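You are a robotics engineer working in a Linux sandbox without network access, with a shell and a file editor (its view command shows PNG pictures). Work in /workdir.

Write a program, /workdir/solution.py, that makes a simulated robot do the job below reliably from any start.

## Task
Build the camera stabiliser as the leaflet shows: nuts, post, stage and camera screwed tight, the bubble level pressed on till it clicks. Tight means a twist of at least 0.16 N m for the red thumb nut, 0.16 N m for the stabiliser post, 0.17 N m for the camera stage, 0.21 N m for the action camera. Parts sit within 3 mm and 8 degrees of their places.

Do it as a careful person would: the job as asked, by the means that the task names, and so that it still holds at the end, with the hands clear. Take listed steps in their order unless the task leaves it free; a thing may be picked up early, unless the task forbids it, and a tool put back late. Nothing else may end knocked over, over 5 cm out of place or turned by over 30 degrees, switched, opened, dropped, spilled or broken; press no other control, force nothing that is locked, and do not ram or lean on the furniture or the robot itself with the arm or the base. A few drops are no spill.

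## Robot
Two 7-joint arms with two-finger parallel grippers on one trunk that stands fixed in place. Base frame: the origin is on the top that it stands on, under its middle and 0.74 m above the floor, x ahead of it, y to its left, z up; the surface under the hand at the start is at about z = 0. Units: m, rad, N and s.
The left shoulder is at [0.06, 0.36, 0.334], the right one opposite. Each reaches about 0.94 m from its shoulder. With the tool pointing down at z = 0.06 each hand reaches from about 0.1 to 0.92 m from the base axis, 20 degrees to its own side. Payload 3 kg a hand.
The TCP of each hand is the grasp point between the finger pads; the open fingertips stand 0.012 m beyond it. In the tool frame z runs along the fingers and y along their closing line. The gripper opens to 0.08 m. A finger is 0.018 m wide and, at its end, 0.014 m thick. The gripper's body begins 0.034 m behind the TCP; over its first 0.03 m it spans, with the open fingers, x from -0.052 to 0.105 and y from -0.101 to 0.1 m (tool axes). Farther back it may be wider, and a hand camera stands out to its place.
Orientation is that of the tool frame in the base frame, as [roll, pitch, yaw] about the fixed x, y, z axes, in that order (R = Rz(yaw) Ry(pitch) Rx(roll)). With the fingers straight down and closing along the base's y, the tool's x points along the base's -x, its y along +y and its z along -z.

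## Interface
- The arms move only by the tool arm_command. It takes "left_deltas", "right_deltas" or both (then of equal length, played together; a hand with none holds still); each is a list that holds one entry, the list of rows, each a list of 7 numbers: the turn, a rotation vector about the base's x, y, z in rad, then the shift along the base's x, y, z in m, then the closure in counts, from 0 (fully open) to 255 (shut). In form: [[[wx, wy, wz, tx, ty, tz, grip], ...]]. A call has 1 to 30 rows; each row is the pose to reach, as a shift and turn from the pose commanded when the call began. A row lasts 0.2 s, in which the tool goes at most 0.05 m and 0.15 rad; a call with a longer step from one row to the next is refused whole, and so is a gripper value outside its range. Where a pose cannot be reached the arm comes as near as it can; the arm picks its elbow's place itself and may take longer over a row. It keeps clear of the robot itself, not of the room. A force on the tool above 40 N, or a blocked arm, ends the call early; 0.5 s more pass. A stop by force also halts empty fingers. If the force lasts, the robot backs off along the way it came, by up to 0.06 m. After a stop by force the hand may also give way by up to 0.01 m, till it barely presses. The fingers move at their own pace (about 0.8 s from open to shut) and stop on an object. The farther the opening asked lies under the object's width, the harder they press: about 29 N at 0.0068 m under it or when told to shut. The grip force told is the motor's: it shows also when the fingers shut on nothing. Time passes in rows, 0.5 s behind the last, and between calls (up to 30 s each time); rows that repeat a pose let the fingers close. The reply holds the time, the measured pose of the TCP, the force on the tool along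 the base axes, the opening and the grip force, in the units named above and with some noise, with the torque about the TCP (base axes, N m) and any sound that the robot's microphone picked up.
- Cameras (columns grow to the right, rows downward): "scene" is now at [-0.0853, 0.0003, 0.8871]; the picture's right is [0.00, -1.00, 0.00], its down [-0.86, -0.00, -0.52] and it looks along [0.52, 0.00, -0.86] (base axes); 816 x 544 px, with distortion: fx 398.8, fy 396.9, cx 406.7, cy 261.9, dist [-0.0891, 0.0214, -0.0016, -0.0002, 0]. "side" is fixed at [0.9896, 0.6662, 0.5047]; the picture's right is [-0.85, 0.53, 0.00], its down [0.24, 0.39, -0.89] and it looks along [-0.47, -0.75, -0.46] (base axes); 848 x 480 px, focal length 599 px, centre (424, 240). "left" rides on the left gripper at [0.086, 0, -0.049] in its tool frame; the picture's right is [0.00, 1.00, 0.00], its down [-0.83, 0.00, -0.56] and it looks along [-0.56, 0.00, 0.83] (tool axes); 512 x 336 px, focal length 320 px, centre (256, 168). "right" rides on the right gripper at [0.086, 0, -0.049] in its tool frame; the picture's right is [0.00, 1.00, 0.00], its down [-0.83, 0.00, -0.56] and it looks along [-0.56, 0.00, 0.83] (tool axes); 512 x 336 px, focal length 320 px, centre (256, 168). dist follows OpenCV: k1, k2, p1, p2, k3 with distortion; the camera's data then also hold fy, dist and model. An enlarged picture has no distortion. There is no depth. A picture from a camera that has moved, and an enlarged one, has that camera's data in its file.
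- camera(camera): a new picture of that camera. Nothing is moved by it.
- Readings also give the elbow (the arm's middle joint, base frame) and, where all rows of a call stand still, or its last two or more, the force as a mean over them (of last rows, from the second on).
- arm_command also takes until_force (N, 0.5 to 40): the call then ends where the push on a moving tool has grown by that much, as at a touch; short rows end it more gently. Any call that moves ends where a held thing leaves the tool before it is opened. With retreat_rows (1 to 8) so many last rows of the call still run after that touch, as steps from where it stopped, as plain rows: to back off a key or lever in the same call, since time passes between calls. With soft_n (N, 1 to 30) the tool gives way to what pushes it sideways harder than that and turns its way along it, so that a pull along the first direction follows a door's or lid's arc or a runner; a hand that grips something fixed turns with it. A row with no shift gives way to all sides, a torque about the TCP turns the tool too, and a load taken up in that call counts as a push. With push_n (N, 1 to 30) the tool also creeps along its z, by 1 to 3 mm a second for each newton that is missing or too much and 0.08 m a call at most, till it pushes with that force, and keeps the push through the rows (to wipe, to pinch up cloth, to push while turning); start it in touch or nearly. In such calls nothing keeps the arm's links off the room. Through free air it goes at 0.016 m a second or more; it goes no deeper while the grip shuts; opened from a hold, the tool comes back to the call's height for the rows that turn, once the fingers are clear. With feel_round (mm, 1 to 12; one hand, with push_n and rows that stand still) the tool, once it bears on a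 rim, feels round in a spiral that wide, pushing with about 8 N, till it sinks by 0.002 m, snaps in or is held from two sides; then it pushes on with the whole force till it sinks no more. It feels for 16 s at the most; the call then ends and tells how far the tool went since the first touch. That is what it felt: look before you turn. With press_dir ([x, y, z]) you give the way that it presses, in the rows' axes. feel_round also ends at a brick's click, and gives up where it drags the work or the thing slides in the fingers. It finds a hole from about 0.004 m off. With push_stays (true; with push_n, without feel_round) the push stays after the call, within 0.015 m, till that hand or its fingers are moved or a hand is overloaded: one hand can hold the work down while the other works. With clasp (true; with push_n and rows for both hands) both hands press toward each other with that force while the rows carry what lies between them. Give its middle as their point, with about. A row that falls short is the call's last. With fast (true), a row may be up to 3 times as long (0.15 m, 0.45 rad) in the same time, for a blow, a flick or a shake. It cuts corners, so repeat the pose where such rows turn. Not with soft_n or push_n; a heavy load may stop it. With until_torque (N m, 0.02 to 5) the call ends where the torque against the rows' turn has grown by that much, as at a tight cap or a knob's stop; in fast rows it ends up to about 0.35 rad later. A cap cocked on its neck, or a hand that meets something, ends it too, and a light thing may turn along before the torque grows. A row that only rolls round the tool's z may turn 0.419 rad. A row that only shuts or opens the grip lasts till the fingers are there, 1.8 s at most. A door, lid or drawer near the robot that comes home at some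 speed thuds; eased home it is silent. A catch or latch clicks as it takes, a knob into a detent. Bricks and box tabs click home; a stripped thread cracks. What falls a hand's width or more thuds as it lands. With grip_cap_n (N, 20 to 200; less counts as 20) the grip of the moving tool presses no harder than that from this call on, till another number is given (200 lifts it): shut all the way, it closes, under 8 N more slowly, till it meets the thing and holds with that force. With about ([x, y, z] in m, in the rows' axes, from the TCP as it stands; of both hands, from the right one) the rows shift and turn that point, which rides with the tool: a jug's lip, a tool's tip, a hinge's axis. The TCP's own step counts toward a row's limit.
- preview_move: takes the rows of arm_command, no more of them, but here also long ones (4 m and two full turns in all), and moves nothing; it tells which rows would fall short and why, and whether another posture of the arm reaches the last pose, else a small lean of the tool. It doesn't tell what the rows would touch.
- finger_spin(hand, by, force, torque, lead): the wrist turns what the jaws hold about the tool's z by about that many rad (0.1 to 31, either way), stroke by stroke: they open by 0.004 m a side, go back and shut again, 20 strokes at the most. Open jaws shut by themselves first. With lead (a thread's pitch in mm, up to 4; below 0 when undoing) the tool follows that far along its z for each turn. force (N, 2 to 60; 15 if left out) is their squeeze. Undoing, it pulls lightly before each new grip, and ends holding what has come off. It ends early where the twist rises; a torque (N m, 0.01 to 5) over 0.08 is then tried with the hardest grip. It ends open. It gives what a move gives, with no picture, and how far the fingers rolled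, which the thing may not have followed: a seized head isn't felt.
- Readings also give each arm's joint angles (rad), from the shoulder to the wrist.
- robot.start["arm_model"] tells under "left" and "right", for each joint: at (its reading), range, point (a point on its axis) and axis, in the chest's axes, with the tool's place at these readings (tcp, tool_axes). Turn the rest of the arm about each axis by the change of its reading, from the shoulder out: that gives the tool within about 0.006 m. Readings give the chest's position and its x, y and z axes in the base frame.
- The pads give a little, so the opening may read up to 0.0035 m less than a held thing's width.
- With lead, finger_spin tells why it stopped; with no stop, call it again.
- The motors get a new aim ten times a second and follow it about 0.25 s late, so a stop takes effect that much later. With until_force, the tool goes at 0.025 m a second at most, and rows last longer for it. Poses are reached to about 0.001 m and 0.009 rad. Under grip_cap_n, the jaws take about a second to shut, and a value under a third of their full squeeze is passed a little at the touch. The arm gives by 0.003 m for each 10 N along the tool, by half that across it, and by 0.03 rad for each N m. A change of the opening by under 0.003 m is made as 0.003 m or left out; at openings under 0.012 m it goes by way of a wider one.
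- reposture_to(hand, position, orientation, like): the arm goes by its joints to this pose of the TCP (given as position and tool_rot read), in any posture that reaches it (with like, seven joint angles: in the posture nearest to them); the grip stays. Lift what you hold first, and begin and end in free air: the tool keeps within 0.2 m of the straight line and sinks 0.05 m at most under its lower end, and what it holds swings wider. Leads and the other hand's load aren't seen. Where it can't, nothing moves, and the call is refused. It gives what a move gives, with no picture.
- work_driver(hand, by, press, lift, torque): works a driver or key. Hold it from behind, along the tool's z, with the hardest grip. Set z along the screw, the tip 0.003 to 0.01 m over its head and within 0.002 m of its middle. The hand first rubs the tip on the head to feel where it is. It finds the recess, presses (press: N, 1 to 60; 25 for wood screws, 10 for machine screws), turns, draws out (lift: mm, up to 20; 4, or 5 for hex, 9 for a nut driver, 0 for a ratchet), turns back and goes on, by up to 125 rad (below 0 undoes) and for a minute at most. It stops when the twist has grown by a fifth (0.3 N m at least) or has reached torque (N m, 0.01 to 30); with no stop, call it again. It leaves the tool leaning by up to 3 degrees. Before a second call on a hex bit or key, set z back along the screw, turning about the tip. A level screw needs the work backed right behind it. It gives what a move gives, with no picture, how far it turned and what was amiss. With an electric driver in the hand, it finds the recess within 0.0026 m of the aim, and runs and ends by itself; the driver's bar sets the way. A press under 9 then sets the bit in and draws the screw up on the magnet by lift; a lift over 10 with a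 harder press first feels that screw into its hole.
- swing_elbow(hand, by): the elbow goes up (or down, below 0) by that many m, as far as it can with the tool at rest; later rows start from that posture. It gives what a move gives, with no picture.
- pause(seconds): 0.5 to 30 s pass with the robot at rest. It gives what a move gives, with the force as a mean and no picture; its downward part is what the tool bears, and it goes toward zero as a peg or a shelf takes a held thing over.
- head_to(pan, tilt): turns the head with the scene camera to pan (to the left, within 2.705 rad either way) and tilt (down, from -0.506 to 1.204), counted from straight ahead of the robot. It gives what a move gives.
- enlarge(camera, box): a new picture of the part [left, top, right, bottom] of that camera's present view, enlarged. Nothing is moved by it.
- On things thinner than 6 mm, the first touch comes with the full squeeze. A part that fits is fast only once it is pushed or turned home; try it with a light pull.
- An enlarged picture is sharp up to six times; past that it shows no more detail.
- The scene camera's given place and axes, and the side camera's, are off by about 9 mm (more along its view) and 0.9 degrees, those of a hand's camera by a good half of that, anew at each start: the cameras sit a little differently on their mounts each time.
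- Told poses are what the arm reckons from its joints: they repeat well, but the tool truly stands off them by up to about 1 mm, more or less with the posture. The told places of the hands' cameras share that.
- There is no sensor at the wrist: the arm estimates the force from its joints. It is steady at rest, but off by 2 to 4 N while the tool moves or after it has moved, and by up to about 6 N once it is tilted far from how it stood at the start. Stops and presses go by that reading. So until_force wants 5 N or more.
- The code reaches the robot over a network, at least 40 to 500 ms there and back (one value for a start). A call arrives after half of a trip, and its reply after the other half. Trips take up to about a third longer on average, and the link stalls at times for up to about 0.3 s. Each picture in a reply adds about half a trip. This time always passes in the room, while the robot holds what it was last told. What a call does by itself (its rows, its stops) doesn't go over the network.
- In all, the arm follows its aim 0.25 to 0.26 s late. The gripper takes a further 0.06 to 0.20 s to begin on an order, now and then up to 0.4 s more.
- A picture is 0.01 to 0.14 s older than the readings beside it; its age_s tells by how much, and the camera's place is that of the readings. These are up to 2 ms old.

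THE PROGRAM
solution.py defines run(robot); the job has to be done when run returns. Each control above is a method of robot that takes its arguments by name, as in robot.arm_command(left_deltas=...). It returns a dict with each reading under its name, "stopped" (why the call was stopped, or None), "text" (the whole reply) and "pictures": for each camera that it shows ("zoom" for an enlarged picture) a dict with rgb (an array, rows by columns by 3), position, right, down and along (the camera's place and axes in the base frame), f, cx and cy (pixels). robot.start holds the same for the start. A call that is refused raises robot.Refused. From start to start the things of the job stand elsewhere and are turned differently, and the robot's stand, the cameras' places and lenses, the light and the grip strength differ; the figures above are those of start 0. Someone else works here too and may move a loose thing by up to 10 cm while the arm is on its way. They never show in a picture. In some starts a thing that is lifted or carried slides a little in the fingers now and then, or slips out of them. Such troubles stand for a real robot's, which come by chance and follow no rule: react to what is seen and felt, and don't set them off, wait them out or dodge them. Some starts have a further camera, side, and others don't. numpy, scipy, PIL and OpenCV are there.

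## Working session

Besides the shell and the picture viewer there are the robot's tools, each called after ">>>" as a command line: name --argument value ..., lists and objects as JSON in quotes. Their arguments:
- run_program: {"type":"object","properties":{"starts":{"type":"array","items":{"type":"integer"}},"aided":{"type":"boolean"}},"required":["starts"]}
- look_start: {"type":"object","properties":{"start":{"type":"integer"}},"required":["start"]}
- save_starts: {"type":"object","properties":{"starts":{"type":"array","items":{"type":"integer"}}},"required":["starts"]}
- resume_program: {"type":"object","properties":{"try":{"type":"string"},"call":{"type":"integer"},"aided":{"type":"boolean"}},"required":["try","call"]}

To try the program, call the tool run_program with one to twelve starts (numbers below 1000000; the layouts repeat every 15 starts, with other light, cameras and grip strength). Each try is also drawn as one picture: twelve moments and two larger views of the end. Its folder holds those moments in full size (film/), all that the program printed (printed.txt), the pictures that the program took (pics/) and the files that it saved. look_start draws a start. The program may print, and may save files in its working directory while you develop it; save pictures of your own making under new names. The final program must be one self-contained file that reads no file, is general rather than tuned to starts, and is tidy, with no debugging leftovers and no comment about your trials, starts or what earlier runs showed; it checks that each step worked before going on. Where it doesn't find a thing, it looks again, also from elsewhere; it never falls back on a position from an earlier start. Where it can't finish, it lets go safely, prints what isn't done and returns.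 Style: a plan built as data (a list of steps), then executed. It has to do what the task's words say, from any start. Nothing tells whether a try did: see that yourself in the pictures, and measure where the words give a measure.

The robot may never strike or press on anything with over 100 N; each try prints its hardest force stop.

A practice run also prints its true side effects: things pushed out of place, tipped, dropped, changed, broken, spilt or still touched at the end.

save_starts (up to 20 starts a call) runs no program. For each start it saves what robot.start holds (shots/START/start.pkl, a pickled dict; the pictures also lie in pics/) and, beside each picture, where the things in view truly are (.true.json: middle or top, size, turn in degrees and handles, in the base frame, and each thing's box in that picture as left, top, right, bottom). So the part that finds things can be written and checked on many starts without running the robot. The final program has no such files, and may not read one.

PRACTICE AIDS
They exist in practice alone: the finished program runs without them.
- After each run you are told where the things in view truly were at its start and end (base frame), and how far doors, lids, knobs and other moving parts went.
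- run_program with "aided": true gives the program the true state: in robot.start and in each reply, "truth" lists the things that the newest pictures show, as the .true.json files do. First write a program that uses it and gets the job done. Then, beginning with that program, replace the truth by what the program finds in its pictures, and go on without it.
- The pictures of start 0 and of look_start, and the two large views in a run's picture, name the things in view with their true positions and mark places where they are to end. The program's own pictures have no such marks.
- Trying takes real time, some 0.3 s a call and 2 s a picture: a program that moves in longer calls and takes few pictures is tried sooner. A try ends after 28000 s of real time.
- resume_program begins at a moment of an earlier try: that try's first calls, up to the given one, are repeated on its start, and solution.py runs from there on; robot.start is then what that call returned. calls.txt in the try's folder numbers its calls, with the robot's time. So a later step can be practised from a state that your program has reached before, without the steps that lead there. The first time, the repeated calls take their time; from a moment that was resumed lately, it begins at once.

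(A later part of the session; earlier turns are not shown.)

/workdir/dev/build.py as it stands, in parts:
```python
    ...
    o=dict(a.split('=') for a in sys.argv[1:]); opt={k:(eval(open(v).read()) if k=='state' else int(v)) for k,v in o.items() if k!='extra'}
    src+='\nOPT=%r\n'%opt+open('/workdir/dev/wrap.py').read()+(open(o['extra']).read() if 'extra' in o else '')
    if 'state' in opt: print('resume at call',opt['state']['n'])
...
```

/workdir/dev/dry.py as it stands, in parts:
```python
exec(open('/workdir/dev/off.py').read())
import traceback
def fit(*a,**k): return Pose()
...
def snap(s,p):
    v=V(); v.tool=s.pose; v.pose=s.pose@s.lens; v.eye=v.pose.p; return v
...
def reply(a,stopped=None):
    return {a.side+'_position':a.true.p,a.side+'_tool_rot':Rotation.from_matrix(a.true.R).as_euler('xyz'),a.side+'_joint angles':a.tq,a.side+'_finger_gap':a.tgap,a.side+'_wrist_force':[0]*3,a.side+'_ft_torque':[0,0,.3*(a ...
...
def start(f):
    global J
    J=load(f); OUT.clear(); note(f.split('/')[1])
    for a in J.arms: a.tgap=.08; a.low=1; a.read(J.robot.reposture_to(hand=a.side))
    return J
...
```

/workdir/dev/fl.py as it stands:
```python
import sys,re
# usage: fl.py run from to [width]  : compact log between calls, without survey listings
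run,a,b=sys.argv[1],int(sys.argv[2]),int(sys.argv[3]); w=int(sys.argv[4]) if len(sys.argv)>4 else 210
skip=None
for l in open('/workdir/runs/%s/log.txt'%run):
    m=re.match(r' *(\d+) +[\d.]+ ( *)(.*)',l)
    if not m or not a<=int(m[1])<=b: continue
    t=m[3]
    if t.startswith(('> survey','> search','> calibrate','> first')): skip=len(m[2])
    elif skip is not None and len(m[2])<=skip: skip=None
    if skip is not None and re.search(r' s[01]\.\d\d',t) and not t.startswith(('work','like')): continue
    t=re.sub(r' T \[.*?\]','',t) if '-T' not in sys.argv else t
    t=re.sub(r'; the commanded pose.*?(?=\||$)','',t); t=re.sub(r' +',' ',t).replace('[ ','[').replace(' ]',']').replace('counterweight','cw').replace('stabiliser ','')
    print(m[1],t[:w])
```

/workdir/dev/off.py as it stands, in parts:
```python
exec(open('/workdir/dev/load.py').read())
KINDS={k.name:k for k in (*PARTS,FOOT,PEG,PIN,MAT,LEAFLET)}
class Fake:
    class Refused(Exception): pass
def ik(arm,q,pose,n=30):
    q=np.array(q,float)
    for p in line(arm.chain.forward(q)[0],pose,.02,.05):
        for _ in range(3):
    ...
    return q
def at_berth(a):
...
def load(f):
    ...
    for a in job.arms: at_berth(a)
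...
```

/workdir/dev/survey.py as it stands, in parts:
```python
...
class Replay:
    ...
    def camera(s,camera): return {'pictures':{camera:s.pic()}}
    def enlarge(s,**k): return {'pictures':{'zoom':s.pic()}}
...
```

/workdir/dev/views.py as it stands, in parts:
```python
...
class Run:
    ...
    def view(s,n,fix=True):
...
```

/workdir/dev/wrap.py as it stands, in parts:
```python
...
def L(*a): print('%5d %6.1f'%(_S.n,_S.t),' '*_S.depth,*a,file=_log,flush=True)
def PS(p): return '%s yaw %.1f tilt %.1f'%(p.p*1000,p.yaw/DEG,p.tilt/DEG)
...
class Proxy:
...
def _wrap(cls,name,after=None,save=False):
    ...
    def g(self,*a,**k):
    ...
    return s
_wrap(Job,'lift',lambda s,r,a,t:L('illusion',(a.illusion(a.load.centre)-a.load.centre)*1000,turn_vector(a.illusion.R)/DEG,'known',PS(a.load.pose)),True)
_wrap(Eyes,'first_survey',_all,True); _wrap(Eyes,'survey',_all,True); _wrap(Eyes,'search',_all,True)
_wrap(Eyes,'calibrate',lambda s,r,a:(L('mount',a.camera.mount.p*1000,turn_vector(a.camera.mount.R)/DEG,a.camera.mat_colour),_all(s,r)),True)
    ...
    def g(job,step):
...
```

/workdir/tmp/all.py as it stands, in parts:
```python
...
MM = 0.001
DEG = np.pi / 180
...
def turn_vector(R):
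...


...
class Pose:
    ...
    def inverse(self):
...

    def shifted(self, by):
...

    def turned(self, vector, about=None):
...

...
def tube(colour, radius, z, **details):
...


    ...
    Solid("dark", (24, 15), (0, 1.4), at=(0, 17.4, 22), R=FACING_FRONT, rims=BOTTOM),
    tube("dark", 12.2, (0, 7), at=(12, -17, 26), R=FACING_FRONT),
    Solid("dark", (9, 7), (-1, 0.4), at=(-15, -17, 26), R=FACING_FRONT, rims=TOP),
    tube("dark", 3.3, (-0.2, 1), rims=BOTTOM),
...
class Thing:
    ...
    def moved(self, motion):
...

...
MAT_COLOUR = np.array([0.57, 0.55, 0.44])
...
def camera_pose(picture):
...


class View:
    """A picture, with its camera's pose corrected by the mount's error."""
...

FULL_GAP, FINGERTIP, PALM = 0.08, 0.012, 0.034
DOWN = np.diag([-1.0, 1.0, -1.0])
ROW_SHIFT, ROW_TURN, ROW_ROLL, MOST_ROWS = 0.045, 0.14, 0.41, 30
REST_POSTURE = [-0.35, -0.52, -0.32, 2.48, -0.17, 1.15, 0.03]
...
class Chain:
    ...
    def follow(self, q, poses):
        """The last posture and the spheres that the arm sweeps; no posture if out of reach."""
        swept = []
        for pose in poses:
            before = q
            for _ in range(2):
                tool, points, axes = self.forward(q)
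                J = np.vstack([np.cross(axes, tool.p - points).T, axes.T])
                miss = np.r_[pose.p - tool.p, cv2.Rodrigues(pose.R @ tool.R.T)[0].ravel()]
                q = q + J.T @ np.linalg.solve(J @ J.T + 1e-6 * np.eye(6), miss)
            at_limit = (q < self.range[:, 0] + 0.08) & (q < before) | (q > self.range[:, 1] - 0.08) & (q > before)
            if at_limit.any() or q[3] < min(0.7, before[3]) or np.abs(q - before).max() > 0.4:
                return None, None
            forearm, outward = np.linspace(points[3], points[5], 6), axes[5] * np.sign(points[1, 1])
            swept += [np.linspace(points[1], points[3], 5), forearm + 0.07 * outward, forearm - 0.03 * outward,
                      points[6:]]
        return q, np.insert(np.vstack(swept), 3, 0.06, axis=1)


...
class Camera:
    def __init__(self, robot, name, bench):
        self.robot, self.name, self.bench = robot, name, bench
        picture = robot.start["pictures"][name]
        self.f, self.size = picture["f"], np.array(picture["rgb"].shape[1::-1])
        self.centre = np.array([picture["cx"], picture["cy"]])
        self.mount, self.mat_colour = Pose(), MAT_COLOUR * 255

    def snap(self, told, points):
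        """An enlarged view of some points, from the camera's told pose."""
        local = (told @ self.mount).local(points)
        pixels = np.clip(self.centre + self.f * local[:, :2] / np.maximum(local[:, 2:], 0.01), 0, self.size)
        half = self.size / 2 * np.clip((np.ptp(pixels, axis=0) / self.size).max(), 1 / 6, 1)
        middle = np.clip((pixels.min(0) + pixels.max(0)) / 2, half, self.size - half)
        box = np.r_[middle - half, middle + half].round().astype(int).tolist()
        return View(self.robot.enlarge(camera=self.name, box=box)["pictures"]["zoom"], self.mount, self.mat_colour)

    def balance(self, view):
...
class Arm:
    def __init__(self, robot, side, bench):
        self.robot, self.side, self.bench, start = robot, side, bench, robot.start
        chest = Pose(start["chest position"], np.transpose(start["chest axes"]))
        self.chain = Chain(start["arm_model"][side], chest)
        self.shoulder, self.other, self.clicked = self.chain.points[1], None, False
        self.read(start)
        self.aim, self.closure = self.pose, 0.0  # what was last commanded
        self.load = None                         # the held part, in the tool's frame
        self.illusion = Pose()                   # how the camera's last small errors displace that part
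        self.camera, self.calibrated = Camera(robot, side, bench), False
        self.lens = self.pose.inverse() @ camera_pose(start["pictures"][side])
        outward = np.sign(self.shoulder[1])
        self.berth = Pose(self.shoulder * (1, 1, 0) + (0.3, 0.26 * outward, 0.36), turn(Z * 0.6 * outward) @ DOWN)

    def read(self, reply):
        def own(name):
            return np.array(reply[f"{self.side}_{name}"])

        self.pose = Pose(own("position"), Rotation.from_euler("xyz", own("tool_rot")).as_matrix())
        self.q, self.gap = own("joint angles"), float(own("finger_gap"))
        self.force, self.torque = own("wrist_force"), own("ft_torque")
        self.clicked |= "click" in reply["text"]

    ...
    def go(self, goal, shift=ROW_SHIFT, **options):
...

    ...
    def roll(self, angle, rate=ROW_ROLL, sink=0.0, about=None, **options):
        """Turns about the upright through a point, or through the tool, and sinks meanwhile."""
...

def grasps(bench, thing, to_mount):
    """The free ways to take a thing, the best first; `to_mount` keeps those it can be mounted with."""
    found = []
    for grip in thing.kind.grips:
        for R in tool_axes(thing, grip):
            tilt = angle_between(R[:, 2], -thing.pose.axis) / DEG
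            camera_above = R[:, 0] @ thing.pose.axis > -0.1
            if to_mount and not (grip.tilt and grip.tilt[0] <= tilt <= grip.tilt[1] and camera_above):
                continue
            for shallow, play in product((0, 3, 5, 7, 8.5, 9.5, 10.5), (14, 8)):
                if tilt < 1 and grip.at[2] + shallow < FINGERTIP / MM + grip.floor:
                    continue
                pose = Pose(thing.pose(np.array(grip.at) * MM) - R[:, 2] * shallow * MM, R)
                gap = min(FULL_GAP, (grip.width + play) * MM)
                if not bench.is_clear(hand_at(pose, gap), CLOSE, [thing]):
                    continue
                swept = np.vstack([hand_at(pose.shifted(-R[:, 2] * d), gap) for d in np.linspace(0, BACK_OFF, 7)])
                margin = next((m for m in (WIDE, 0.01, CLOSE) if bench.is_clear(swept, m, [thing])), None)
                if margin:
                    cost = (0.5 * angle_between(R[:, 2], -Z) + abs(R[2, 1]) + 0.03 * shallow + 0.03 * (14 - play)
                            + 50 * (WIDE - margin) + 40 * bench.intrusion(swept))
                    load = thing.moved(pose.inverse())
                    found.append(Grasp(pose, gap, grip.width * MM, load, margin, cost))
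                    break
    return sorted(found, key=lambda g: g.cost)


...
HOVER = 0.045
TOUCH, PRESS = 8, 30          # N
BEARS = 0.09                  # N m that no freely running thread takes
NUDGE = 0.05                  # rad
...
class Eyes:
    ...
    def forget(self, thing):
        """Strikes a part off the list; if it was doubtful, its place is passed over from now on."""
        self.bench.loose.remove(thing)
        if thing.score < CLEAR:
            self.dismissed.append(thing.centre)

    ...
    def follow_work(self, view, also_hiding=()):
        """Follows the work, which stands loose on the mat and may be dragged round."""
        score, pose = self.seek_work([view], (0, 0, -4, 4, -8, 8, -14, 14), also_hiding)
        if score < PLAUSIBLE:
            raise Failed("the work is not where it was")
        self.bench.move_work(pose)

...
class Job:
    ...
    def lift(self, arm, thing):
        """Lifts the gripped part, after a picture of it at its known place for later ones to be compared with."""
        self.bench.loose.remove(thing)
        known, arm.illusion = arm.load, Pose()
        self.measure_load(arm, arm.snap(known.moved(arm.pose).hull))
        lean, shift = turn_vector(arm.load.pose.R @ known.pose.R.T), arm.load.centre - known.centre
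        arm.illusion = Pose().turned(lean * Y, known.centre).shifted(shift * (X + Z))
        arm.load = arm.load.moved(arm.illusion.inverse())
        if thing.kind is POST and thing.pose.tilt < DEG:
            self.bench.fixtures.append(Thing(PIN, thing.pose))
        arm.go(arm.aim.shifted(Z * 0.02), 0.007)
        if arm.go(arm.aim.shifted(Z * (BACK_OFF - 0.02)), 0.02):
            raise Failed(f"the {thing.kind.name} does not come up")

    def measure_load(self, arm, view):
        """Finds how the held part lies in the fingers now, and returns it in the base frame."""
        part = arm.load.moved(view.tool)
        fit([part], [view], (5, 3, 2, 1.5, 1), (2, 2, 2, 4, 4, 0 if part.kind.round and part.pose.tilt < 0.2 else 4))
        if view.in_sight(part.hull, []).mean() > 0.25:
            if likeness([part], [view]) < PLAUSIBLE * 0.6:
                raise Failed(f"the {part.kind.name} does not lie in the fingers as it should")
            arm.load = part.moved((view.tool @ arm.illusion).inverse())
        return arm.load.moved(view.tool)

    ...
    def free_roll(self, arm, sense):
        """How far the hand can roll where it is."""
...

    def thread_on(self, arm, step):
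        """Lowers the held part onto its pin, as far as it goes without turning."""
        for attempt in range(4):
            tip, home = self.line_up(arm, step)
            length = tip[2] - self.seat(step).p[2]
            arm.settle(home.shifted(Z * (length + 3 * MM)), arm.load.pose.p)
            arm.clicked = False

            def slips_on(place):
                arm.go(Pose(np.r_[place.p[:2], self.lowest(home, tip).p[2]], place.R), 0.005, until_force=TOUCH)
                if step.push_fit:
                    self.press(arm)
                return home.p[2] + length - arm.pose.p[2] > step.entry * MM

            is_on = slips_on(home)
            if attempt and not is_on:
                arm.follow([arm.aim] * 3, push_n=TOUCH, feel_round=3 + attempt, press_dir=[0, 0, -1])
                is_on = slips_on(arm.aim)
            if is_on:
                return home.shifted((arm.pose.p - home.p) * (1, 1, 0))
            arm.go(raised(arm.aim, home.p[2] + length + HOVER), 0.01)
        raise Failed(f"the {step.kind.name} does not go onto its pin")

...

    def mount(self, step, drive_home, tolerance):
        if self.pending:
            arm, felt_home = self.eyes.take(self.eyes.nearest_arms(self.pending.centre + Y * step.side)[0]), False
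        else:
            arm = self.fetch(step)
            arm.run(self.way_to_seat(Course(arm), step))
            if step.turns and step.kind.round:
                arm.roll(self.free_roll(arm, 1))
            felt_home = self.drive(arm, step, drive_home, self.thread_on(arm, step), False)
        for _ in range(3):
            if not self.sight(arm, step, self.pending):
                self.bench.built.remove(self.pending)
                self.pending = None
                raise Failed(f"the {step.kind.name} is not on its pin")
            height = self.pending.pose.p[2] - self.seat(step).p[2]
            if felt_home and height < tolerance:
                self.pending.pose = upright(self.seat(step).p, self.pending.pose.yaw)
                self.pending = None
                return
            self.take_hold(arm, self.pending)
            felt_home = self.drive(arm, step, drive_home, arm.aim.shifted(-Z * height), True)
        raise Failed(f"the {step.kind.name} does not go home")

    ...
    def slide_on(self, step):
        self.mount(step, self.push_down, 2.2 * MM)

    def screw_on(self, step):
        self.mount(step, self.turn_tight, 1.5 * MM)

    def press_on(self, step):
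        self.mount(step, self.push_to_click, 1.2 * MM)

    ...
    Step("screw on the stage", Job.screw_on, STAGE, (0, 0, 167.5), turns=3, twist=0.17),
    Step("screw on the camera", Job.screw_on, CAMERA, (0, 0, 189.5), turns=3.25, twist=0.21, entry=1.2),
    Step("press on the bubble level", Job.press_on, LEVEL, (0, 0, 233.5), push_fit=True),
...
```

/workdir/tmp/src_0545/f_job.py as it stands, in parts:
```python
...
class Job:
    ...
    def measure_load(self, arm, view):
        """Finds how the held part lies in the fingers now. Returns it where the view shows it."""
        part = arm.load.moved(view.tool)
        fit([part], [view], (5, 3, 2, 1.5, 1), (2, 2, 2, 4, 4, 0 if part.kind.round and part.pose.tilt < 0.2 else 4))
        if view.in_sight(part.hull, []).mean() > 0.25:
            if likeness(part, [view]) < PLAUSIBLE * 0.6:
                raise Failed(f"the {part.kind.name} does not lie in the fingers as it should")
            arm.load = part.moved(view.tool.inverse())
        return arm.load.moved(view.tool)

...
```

View /workdir/tmp/m.jpg

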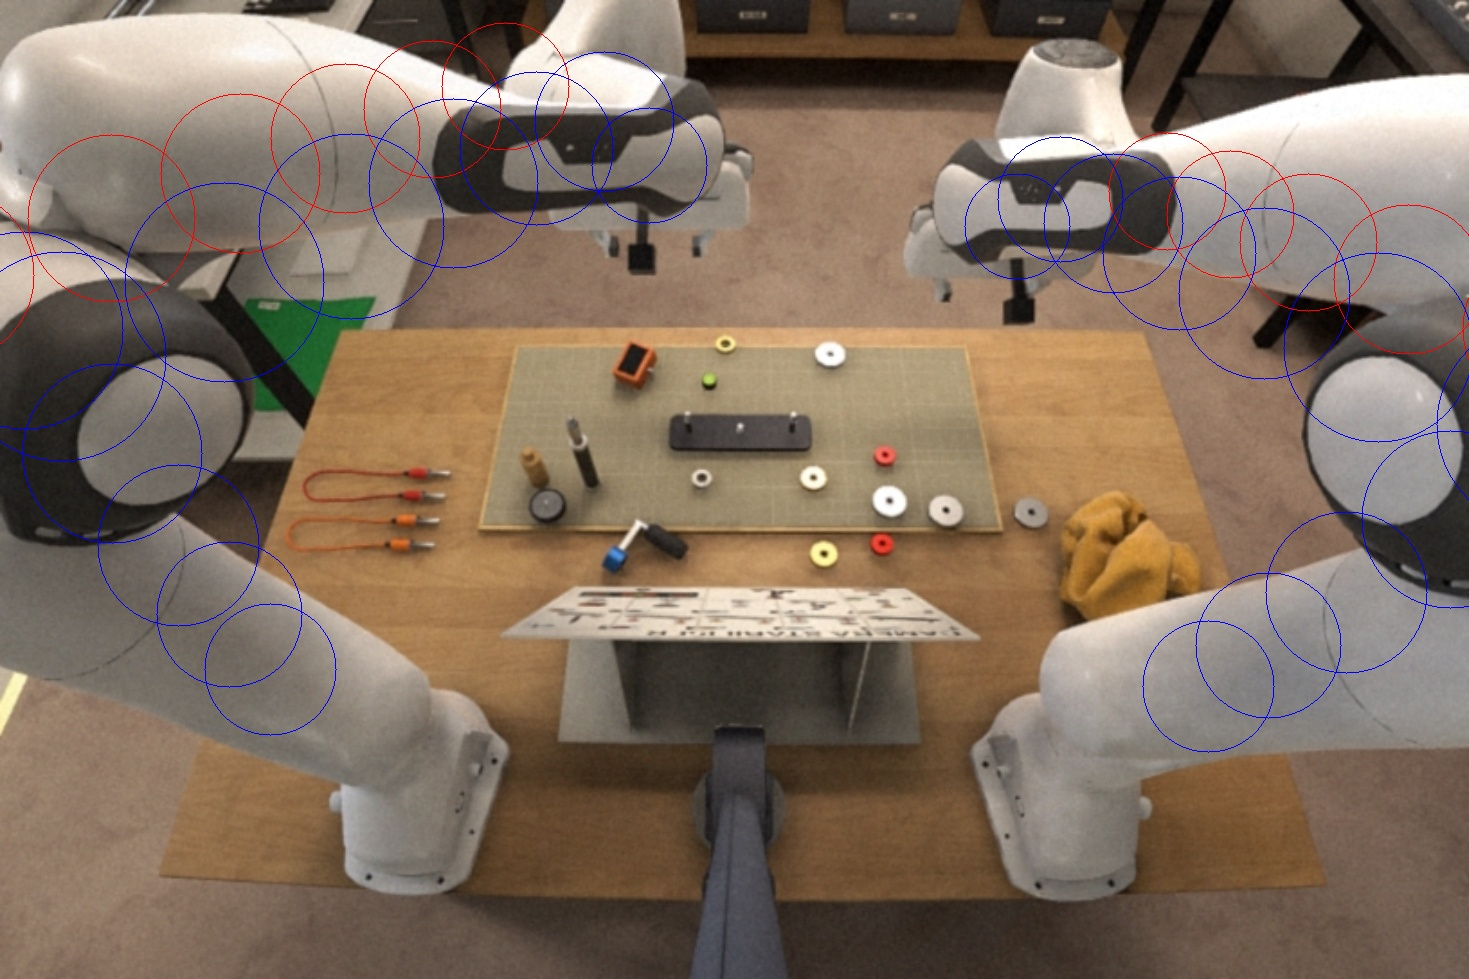

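```bash
cd /workdir; cat > tmp/e2.py <<'E'
import sys; sys.path.insert(0,'/workdir/dev'); from ed import ed
ed('b_parts','tube("dark", 12.2, (0, 7), at=(12, -17, 26)','tube("dark", 12.3, (0, 7), at=(12.1, -17, 25.6)','(-1, 0.4), at=(-15, -17, 26)','(-1, 0.2), at=(-15, -17, 26.8)')
ed('d_arm','''FULL_GAP, FINGERTIP, PALM = 0.08, 0.012, 0.034
''','''FULL_GAP, FINGERTIP, PALM = 0.08, 0.012, 0.034
HAND_CAMERA = (0.086, 0, -0.049)
''',
'''            forearm, outward = np.linspace(points[3], points[5], 6), axes[5] * np.sign(points[1, 1])
            swept += [np.linspace(points[1], points[3], 5), forearm + 0.07 * outward, forearm - 0.03 * outward,
                      points[6:]]
''','''            forearm, inward = np.linspace(points[3], points[5], 6), -axes[5] * np.sign(points[1, 1])
            swept += [np.linspace(points[1], points[3], 5), forearm + 0.075 * inward, forearm - 0.015 * inward,
                      points[6:]]
''',
'''        self.mount, self.mat_colour = Pose(), MAT_COLOUR * 255
''','''        self.mount, self.mat_colour = Pose(), MAT_COLOUR * 255
        self.offset = np.zeros(3)  # between the places told with its pictures and those that the arm reckons
''',
'''        return View(self.robot.enlarge(camera=self.name, box=box)["pictures"]["zoom"], self.mount, self.mat_colour)
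''','''        picture = self.robot.enlarge(camera=self.name, box=box)["pictures"]["zoom"]
        return View({**picture, "position": picture["position"] - self.offset}, self.mount, self.mat_colour)
''',
'''        self.illusion = Pose()                   # how the camera's last small errors displace that part
''','',
'''        self.lens = self.pose.inverse() @ camera_pose(start["pictures"][side])
''','''        told = camera_pose(start["pictures"][side])
        self.lens = Pose(HAND_CAMERA, self.pose.R.T @ told.R)
        self.camera.offset = told.p - self.pose(HAND_CAMERA)
''',
'''"click" in reply["text"]''','''"click" in reply["text"] or "snap" in reply["text"]''')
ed('e_grasps','''def grasps(bench, thing, to_mount):
    """The free ways to take a thing, the best first; `to_mount` keeps those it can be mounted with."""
''','''def grasps(bench, thing, to_mount, aside=0.0):
    """The free ways to take a thing, the best first; `to_mount` keeps those it can be mounted with.

    Where the fingers have no room at its middle, it is taken a little aside.
    """
''','''- R[:, 2] * shallow * MM, R)''','''- R[:, 2] * shallow * MM + R[:, 0] * aside, R)''',
'''    return sorted(found, key=lambda g: g.cost)
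''','''    if not (found or to_mount or aside):
        found = grasps(bench, thing, False, 4 * MM) + grasps(bench, thing, False, -4 * MM)
    return sorted(found, key=lambda g: g.cost)
''')
ed('f_job','''TOUCH, PRESS = 8, 30          # N
''','''TOLERANCE = 2.5 * MM
TOUCH, PULL, PRESS = 8, 6, 30 # N
''',
'''(0, 0, -4, 4, -8, 8, -14, 14), also_hiding)''','''(0, 0, 4, 8, 14, *range(-4, -165, -6)), also_hiding)''',
'''        """Lifts the gripped part, after a picture of it at its known place for later ones to be compared with."""
        self.bench.loose.remove(thing)
        known, arm.illusion = arm.load, Pose()
        self.measure_load(arm, arm.snap(known.moved(arm.pose).hull))
        lean, shift = turn_vector(arm.load.pose.R @ known.pose.R.T), arm.load.centre - known.centre
        arm.illusion = Pose().turned(lean * Y, known.centre).shifted(shift * (X + Z))
        arm.load = arm.load.moved(arm.illusion.inverse())
''','''        self.bench.loose.remove(thing)
''',
'''        fit([part], [view], (5, 3, 2, 1.5, 1), (2, 2, 2, 4, 4, 0 if part.kind.round and part.pose.tilt < 0.2 else 4))
''','''        spin = 0 if part.kind.round and part.pose.tilt < 0.2 else 4
        fit([part], [view], (5, 3, 2, 1.5, 1), (2, 2, 2, 4, 4, spin), about=view.tool.p)
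''',
'''part.moved((view.tool @ arm.illusion).inverse())''','''part.moved(view.tool.inverse())''',
'''    def thread_on(self, arm, step):
''','''    def thread_bites(self, arm):
        """Turns the held part a little under a light push, and tries it with a light pull."""
        arm.roll(-min(0.9, self.free_roll(arm, -1)), ROW_TURN, about=arm.pose(arm.load.pose.p), push_n=TOUCH)
        seated = arm.aim.shifted(Z * MM)
        arm.go(seated.shifted(Z * 5 * MM), 0.002)
        bites = arm.force[2] < -PULL
        arm.go(seated, 0.002)
        return bites

    def thread_on(self, arm, step):
''',
'''                return home.p[2] + length - arm.pose.p[2] > step.entry * MM
''','''                return home.p[2] + length - arm.pose.p[2] > step.entry * MM or step.turns and self.thread_bites(arm)
''',
'''    def mount(self, step, drive_home, tolerance):''','''    def mount(self, step, drive_home):''','height < tolerance','height < TOLERANCE',
'self.push_down, 2.2 * MM)','self.push_down)','self.turn_tight, 1.5 * MM)','self.turn_tight)','self.push_to_click, 1.2 * MM)','self.push_to_click)',
', twist=0.21, entry=1.2)',', twist=0.21)')
s=open('dev/wrap.py').read()
s=s.replace("""_wrap(Job,'lift',lambda s,r,a,t:L('illusion',(a.illusion(a.load.centre)-a.load.centre)*1000,turn_vector(a.illusion.R)/DEG,'known',PS(a.load.pose)),True)\n""","""_wrap(Job,'thread_bites',lambda s,r,a:L('bites',r))\n""")
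open('dev/wrap.py','w').write(s)
E
python tmp/e2.py; cat dev/dry.py | head -80; python dev/fl.py 023_start42 424 445 190 | grep -v " work 0"
```

```text
exec(open('/workdir/dev/off.py').read())
import traceback
def fit(*a,**k): return Pose()
def likeness(*a,**k): return .5
def slide(view,t,*a): t.score=1-abs(t.pose.p[2])*.1-abs(wrapped(t.pose.yaw-(J.pending or t).pose.yaw))*.01
class V:
    def in_sight(s,p,o): return np.ones(len(p),bool)
def snap(s,p):
    v=V(); v.tool=s.pose; v.pose=s.pose@s.lens; v.eye=v.pose.p; return v
Arm.snap=snap
def examine(s,arm,t):
    f=s.look(arm,around(t.centre,.12),.17+1.5*t.kind.radius,t); s.look(arm,around(t.centre,.03),.13+1.5*t.kind.radius,t,f)
    if t.pose.tilt<4*DEG: t.pose=t.pose.turned(swing(t.pose.axis,Z),t.centre)
    t.pose=t.pose.shifted(-Z*s.bench.height_over_ground(t.kind,t.pose)*(t.pose.p[2]<.05))
Eyes.examine=examine; Eyes.calibrate=lambda s,a:None
def survey(s):
    for a in s.arms: a.park()
Eyes.relate=lambda s,p,v:p; Eyes.survey=survey; Eyes.search=lambda s,k:None
OUT=[]
def note(*a): OUT.append(' '.join(map(str,a)))
_g=Job.grip
def grip(s,arm,t,g,c):
    s.robot.width=g.width-.001; s.robot.rolled=0; note(arm.side[0]+':%s@%d,%d/t%.0f lean%.0f m%.0f'%(t.kind.name.split()[-1][:4],*t.centre[:2]*1000,t.pose.tilt/DEG,angle_between(g.pose.axis,-Z)/DEG,g.margin*1000)) if VERB or t.pose.tilt>.9 or g.margin<.01 or t.kind is HANDLE else 0
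    return _g(s,arm,t,g,c)
Job.grip=grip
_l=Job.lay_down
def lay_down(s,arm):
    _l(s,arm); t=s.bench.loose[-1]; note('-> %d,%d/t%.0f'%(*t.centre[:2]*1000,t.pose.tilt/DEG))
Job.lay_down=lay_down
_t=Job.thread_on
def thread_on(s,arm,st):
    if st.kind is HANDLE: note('[handle yaw %.0f tool %s]'%(wrapped(arm.load.moved(arm.pose).pose.yaw-s.bench.foot.pose.yaw)/DEG,arm.pose.axis.round(1)))
    return _t(s,arm,st)
Job.thread_on=thread_on
def reply(a,stopped=None):
    return {a.side+'_position':a.true.p,a.side+'_tool_rot':Rotation.from_matrix(a.true.R).as_euler('xyz'),a.side+'_joint angles':a.tq,a.side+'_finger_gap':a.tgap,a.side+'_wrist_force':[0]*3,a.side+'_ft_torque':[0,0,.3*(a.tgap==getattr(J.robot,'width',0) and J.robot.rolled>J.to_do[0].turns*2*np.pi>0)],'text':'click','stopped':stopped}
def arm_command(s,**k):
    a=next(a for a in J.arms if a.side+'_deltas' in k); base=a.true; stopped=None
    for r in k[a.side+'_deltas'][0]:
        p=Pose(base.p+r[3:6],turn(r[:3])@base.R); roll=lean_and_roll(a.true,p)[1]
        if 'until_torque' in k:
            s.rolled+=roll
            if s.rolled>J.to_do[0].turns*2*np.pi>0: stopped='torque'; break
        a.tq=ik(a,a.tq,p); a.true=p; a.low=min(a.low,a.chain.forward(a.tq)[1][3][2])
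        if ((a.tq<a.chain.range[:,0])|(a.tq>a.chain.range[:,1])).any() and not OUT[-1].startswith('LIMIT'): note('LIMIT',a.tq.round(1),p.p.round(2))
        a.tgap=s.width if r[6]==255 else .08*(1-r[6]/255)
    return reply(a,stopped)
def reposture_to(s,hand,**k):
    a=next(a for a in J.arms if a.side==hand); a.tq=ik(a,REST_POSTURE,a.berth); a.true=a.berth; return reply(a)
Fake.arm_command=arm_command; Fake.reposture_to=reposture_to
VERB='-v' in sys.argv
print_=print
def print(*a): note('!!',*a)
def start(f):
    global J
    J=load(f); OUT.clear(); note(f.split('/')[1])
    for a in J.arms: a.tgap=.08; a.low=1; a.read(J.robot.reposture_to(hand=a.side))
    return J
if __name__=='__main__' and not globals().get('LIB'):
  for f in [a for a in sys.argv[1:] if a[0]!='-']:
    start(f); t0=time.time()
    try: J.carry_out()
    except Exception: note(traceback.format_exc())
    print_(*OUT,'| left',len(J.to_do),'elbow %.2f %.2f'%tuple(a.low for a in J.arms),'cpu %.0f'%(time.time()-t0),flush=True)
424 likeness measure_load 0.54 bubble level [493.2 1.2 298.4] yaw 49.9 tilt 0.8 s0.60 | err [-0.9 -0.7 1.6] true yaw 91.0 tilt 1
425 . l n1 g255 p [496.4 1.6 311.4] yaw 35.9 tilt 0.7 F [0.2, -0.2, 0.1] gap 21.1 gf 36 el 0.64 q 
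426 likeness measure_load 0.51 bubble level [495.4 0.5 297.6] yaw 50.4 tilt 0.1 s0.60 | err [-1.6 -1.5 1.7] true yaw 92.0 tilt 1
426 tip [495.4 0.9 252.] home [496.1 1.5 259.8] yaw -144.1 tilt 179.4 load [1.1 -0.1 14.3] yaw 165.5 tilt 179.4 foot [495.3 0.9 12.] yaw 65.5 tilt 0.0
427 . l n5 g255 p [495.8 1.2 268.9] yaw 35.9 tilt 0.7 F [-0.5, -0.6, 0.7] gap 21.1 gf 36 el 0.64 q 
428 . l n2 g255 _force=8 p [495.9 1.2 263.2] yaw 36.4 tilt 0.7 F [0.7, -0.2, -6.7] gap 21.1 gf 36 el 0.63 q heard: snap | stopped in row 2: F was asked
429 . l n18 g255 _force=30 p [497.5 1.2 260.5] yaw 36.4 tilt 1.1 F [-0.8, 3.1, 27.3] gap 21.1 gf 36 el 0.63 q [-0.2 0.2 0.9 2.1 -0.2 0.9 1.5] 
430 . l n1 g255 p [495.8 1.7 260.8] yaw 36.5 tilt 0.8 F [1.3, -0.3, -5.0] gap 21.1 gf 36 el 0.63 q 
430 > push_to_click left 
431 . l n18 g255 _force=30 p [497.2 1.3 260.5] yaw 36.5 tilt 0.9 F [0.9, 0.3, 0.7] gap 21.1 gf 36 el 0.63 q [-0.2 0.2 0.9 2.1 -0.2 0.9 1.5] stopped in row 18: F was asked
432 . l n1 g255 p [496.1 1.7 260.5] yaw 36.3 tilt 0.7 F [1.3, 1.1, -0.8] gap 21.1 gf 36 el 0.63 q 
432 felt False
433 . l n1 g149 p [496.1 1.7 260.5] yaw 36.3 tilt 0.7 F [1.6, -0.7, -0.3] gap 33.0 gf 0 el 0.63 q 
434 . l n3 g149 p [495.2 1.2 314.7] yaw 36.4 tilt 0.7 F [1.1, -0.7, -0.3] gap 33.0 gf 0 el 0.64 q 
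434 > sight left bubble level
435 . l n6 g0 p [491.2 1.5 335.3] yaw 0.5 tilt 0.3 F [1.3, -1.4, -0.9] gap 80.1 gf 0 el 0.65 q 
436 height 0.8 True bubble level [493.7 3.2 246.3] yaw 66.1 tilt 0.0 s0.73 | err [-0.3 0.2 0.4] true yaw 92.0 tilt 0 foot foot [493.7 3.2 12.] yaw 66.1 tilt 0.0 s0.00 | err [-0.3 0.2 -0.1] true 
436 > take_hold left bubble level
436 > grip left bubble level 
437 . l n6 g140 p [493.3 3.2 316.6] yaw 36.4 tilt 0.3 F [-0.1, -1.7, 0.4] gap 35.9 gf 0 el 0.64 q 
438 likeness grip 0.81 bubble level [494. 2.8 246.3] yaw 66.1 tilt 0.0 s0.73 | err [-0. -0.2 0.4] true yaw 92.0 tilt 0
439 . l n1 g140 p [493.6 2.9 306.8] yaw 36.4 tilt 0.3 F [1.4, -1.0, 0.8] gap 35.9 gf 0 el 0.64 q 
440 . l n5 g140 _force=8 p [493.8 3.4 261.1] yaw 36.4 tilt 0.4 F [1.0, -0.9, 0.3] gap 35.9 gf 0 el 0.64 q 
441 . l n1 g255 p [493.8 3.4 261.3] yaw 36.4 tilt 0.3 F [1.0, -0.8, 0.5] gap 21.1 gf 36 el 0.64 q 
441 grasp [493.7 3.2 261.8] yaw -143.9 tilt 180.0 gap 36 margin 4 cost 0.96 load [0.3 0. 15.] yaw 150.3 tilt 179.7
441 > push_to_click left 
442 . l n18 g255 _force=30 p [494.5 2.6 260.3] yaw 36.3 tilt 0.3 F [0.1, -0.9, 1.3] gap 20.8 gf 36 el 0.63 q [-0.2 0.2 0.9 2.1 -0.2 0.9 1.5] stopped in row 16: F was asked
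443 . l n1 g255 p [493.9 2.9 260.3] yaw 36.3 tilt 0.2 F [1.2, -0.2, -0.8] gap 20.8 gf 36 el 0.64 q 
443 felt True
444 . l n1 g150 p [493.8 3. 260.3] yaw 36.3 tilt 0.2 F [1.2, -0.6, 0.2] gap 33.0 gf 0 el 0.64 q 
445 . l n3 g150 p [493.4 3.1 315.] yaw 36.3 tilt 0.2 F [0.6, -2.1, -0.5] gap 33.0 gf 0 el 0.64 q 
445 > sight left bubble level
```

```bash
cd /workdir; wc -l src/*.py; ls dev runs | head -100
```

```text
  218 src/a_geometry.py
  166 src/b_parts.py
  402 src/c_vision.py
  299 src/d_arm.py
  103 src/e_grasps.py
  814 src/f_job.py
 2002 total
dev:
bias.py
build.py
cal1.py
cal2.py
d1.py
dims.py
dry.py
e1.py
e2.py
e3.py
e4.py
e5.py
e6.py
e7.py
e8.py
ed.py
fl.py
geo.py
ik1.py
lib0.py
load.py
meas.py
mont.py
o1.py
o2.py
o3.py
off.py
q1.py
rect.py
s1.py
s2.py
s3.py
survey.py
t1.py
views.py
why.py
wrap.py
x1.py
x2.py
x_near.py
x_top.py

runs:
002_start2
003_start0
004_start0
005_start0
006_start10
007_start10
008_start10
008_start12
009_start10
010_start10
011_start10
012_start10
013_start15
013_start16
013_start17
013_start18
013_start19
013_start20
013_start21
013_start22
013_start23
013_start24
013_start25
013_start26
014_start15
014_start16
015_start15
016_start15
016_start17
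016_start25
017_start16
017_start18
017_start19
017_start20
018_start15
018_start17
018_start25
018_start28
019_start17
020_start15
020_start16
020_start17
020_start18
020_start19
020_start20
020_start21
020_start22
020_start23
020_start25
021_start20
022_start20
023_start30
023_start31
023_start35
023_start36
023_start38
```

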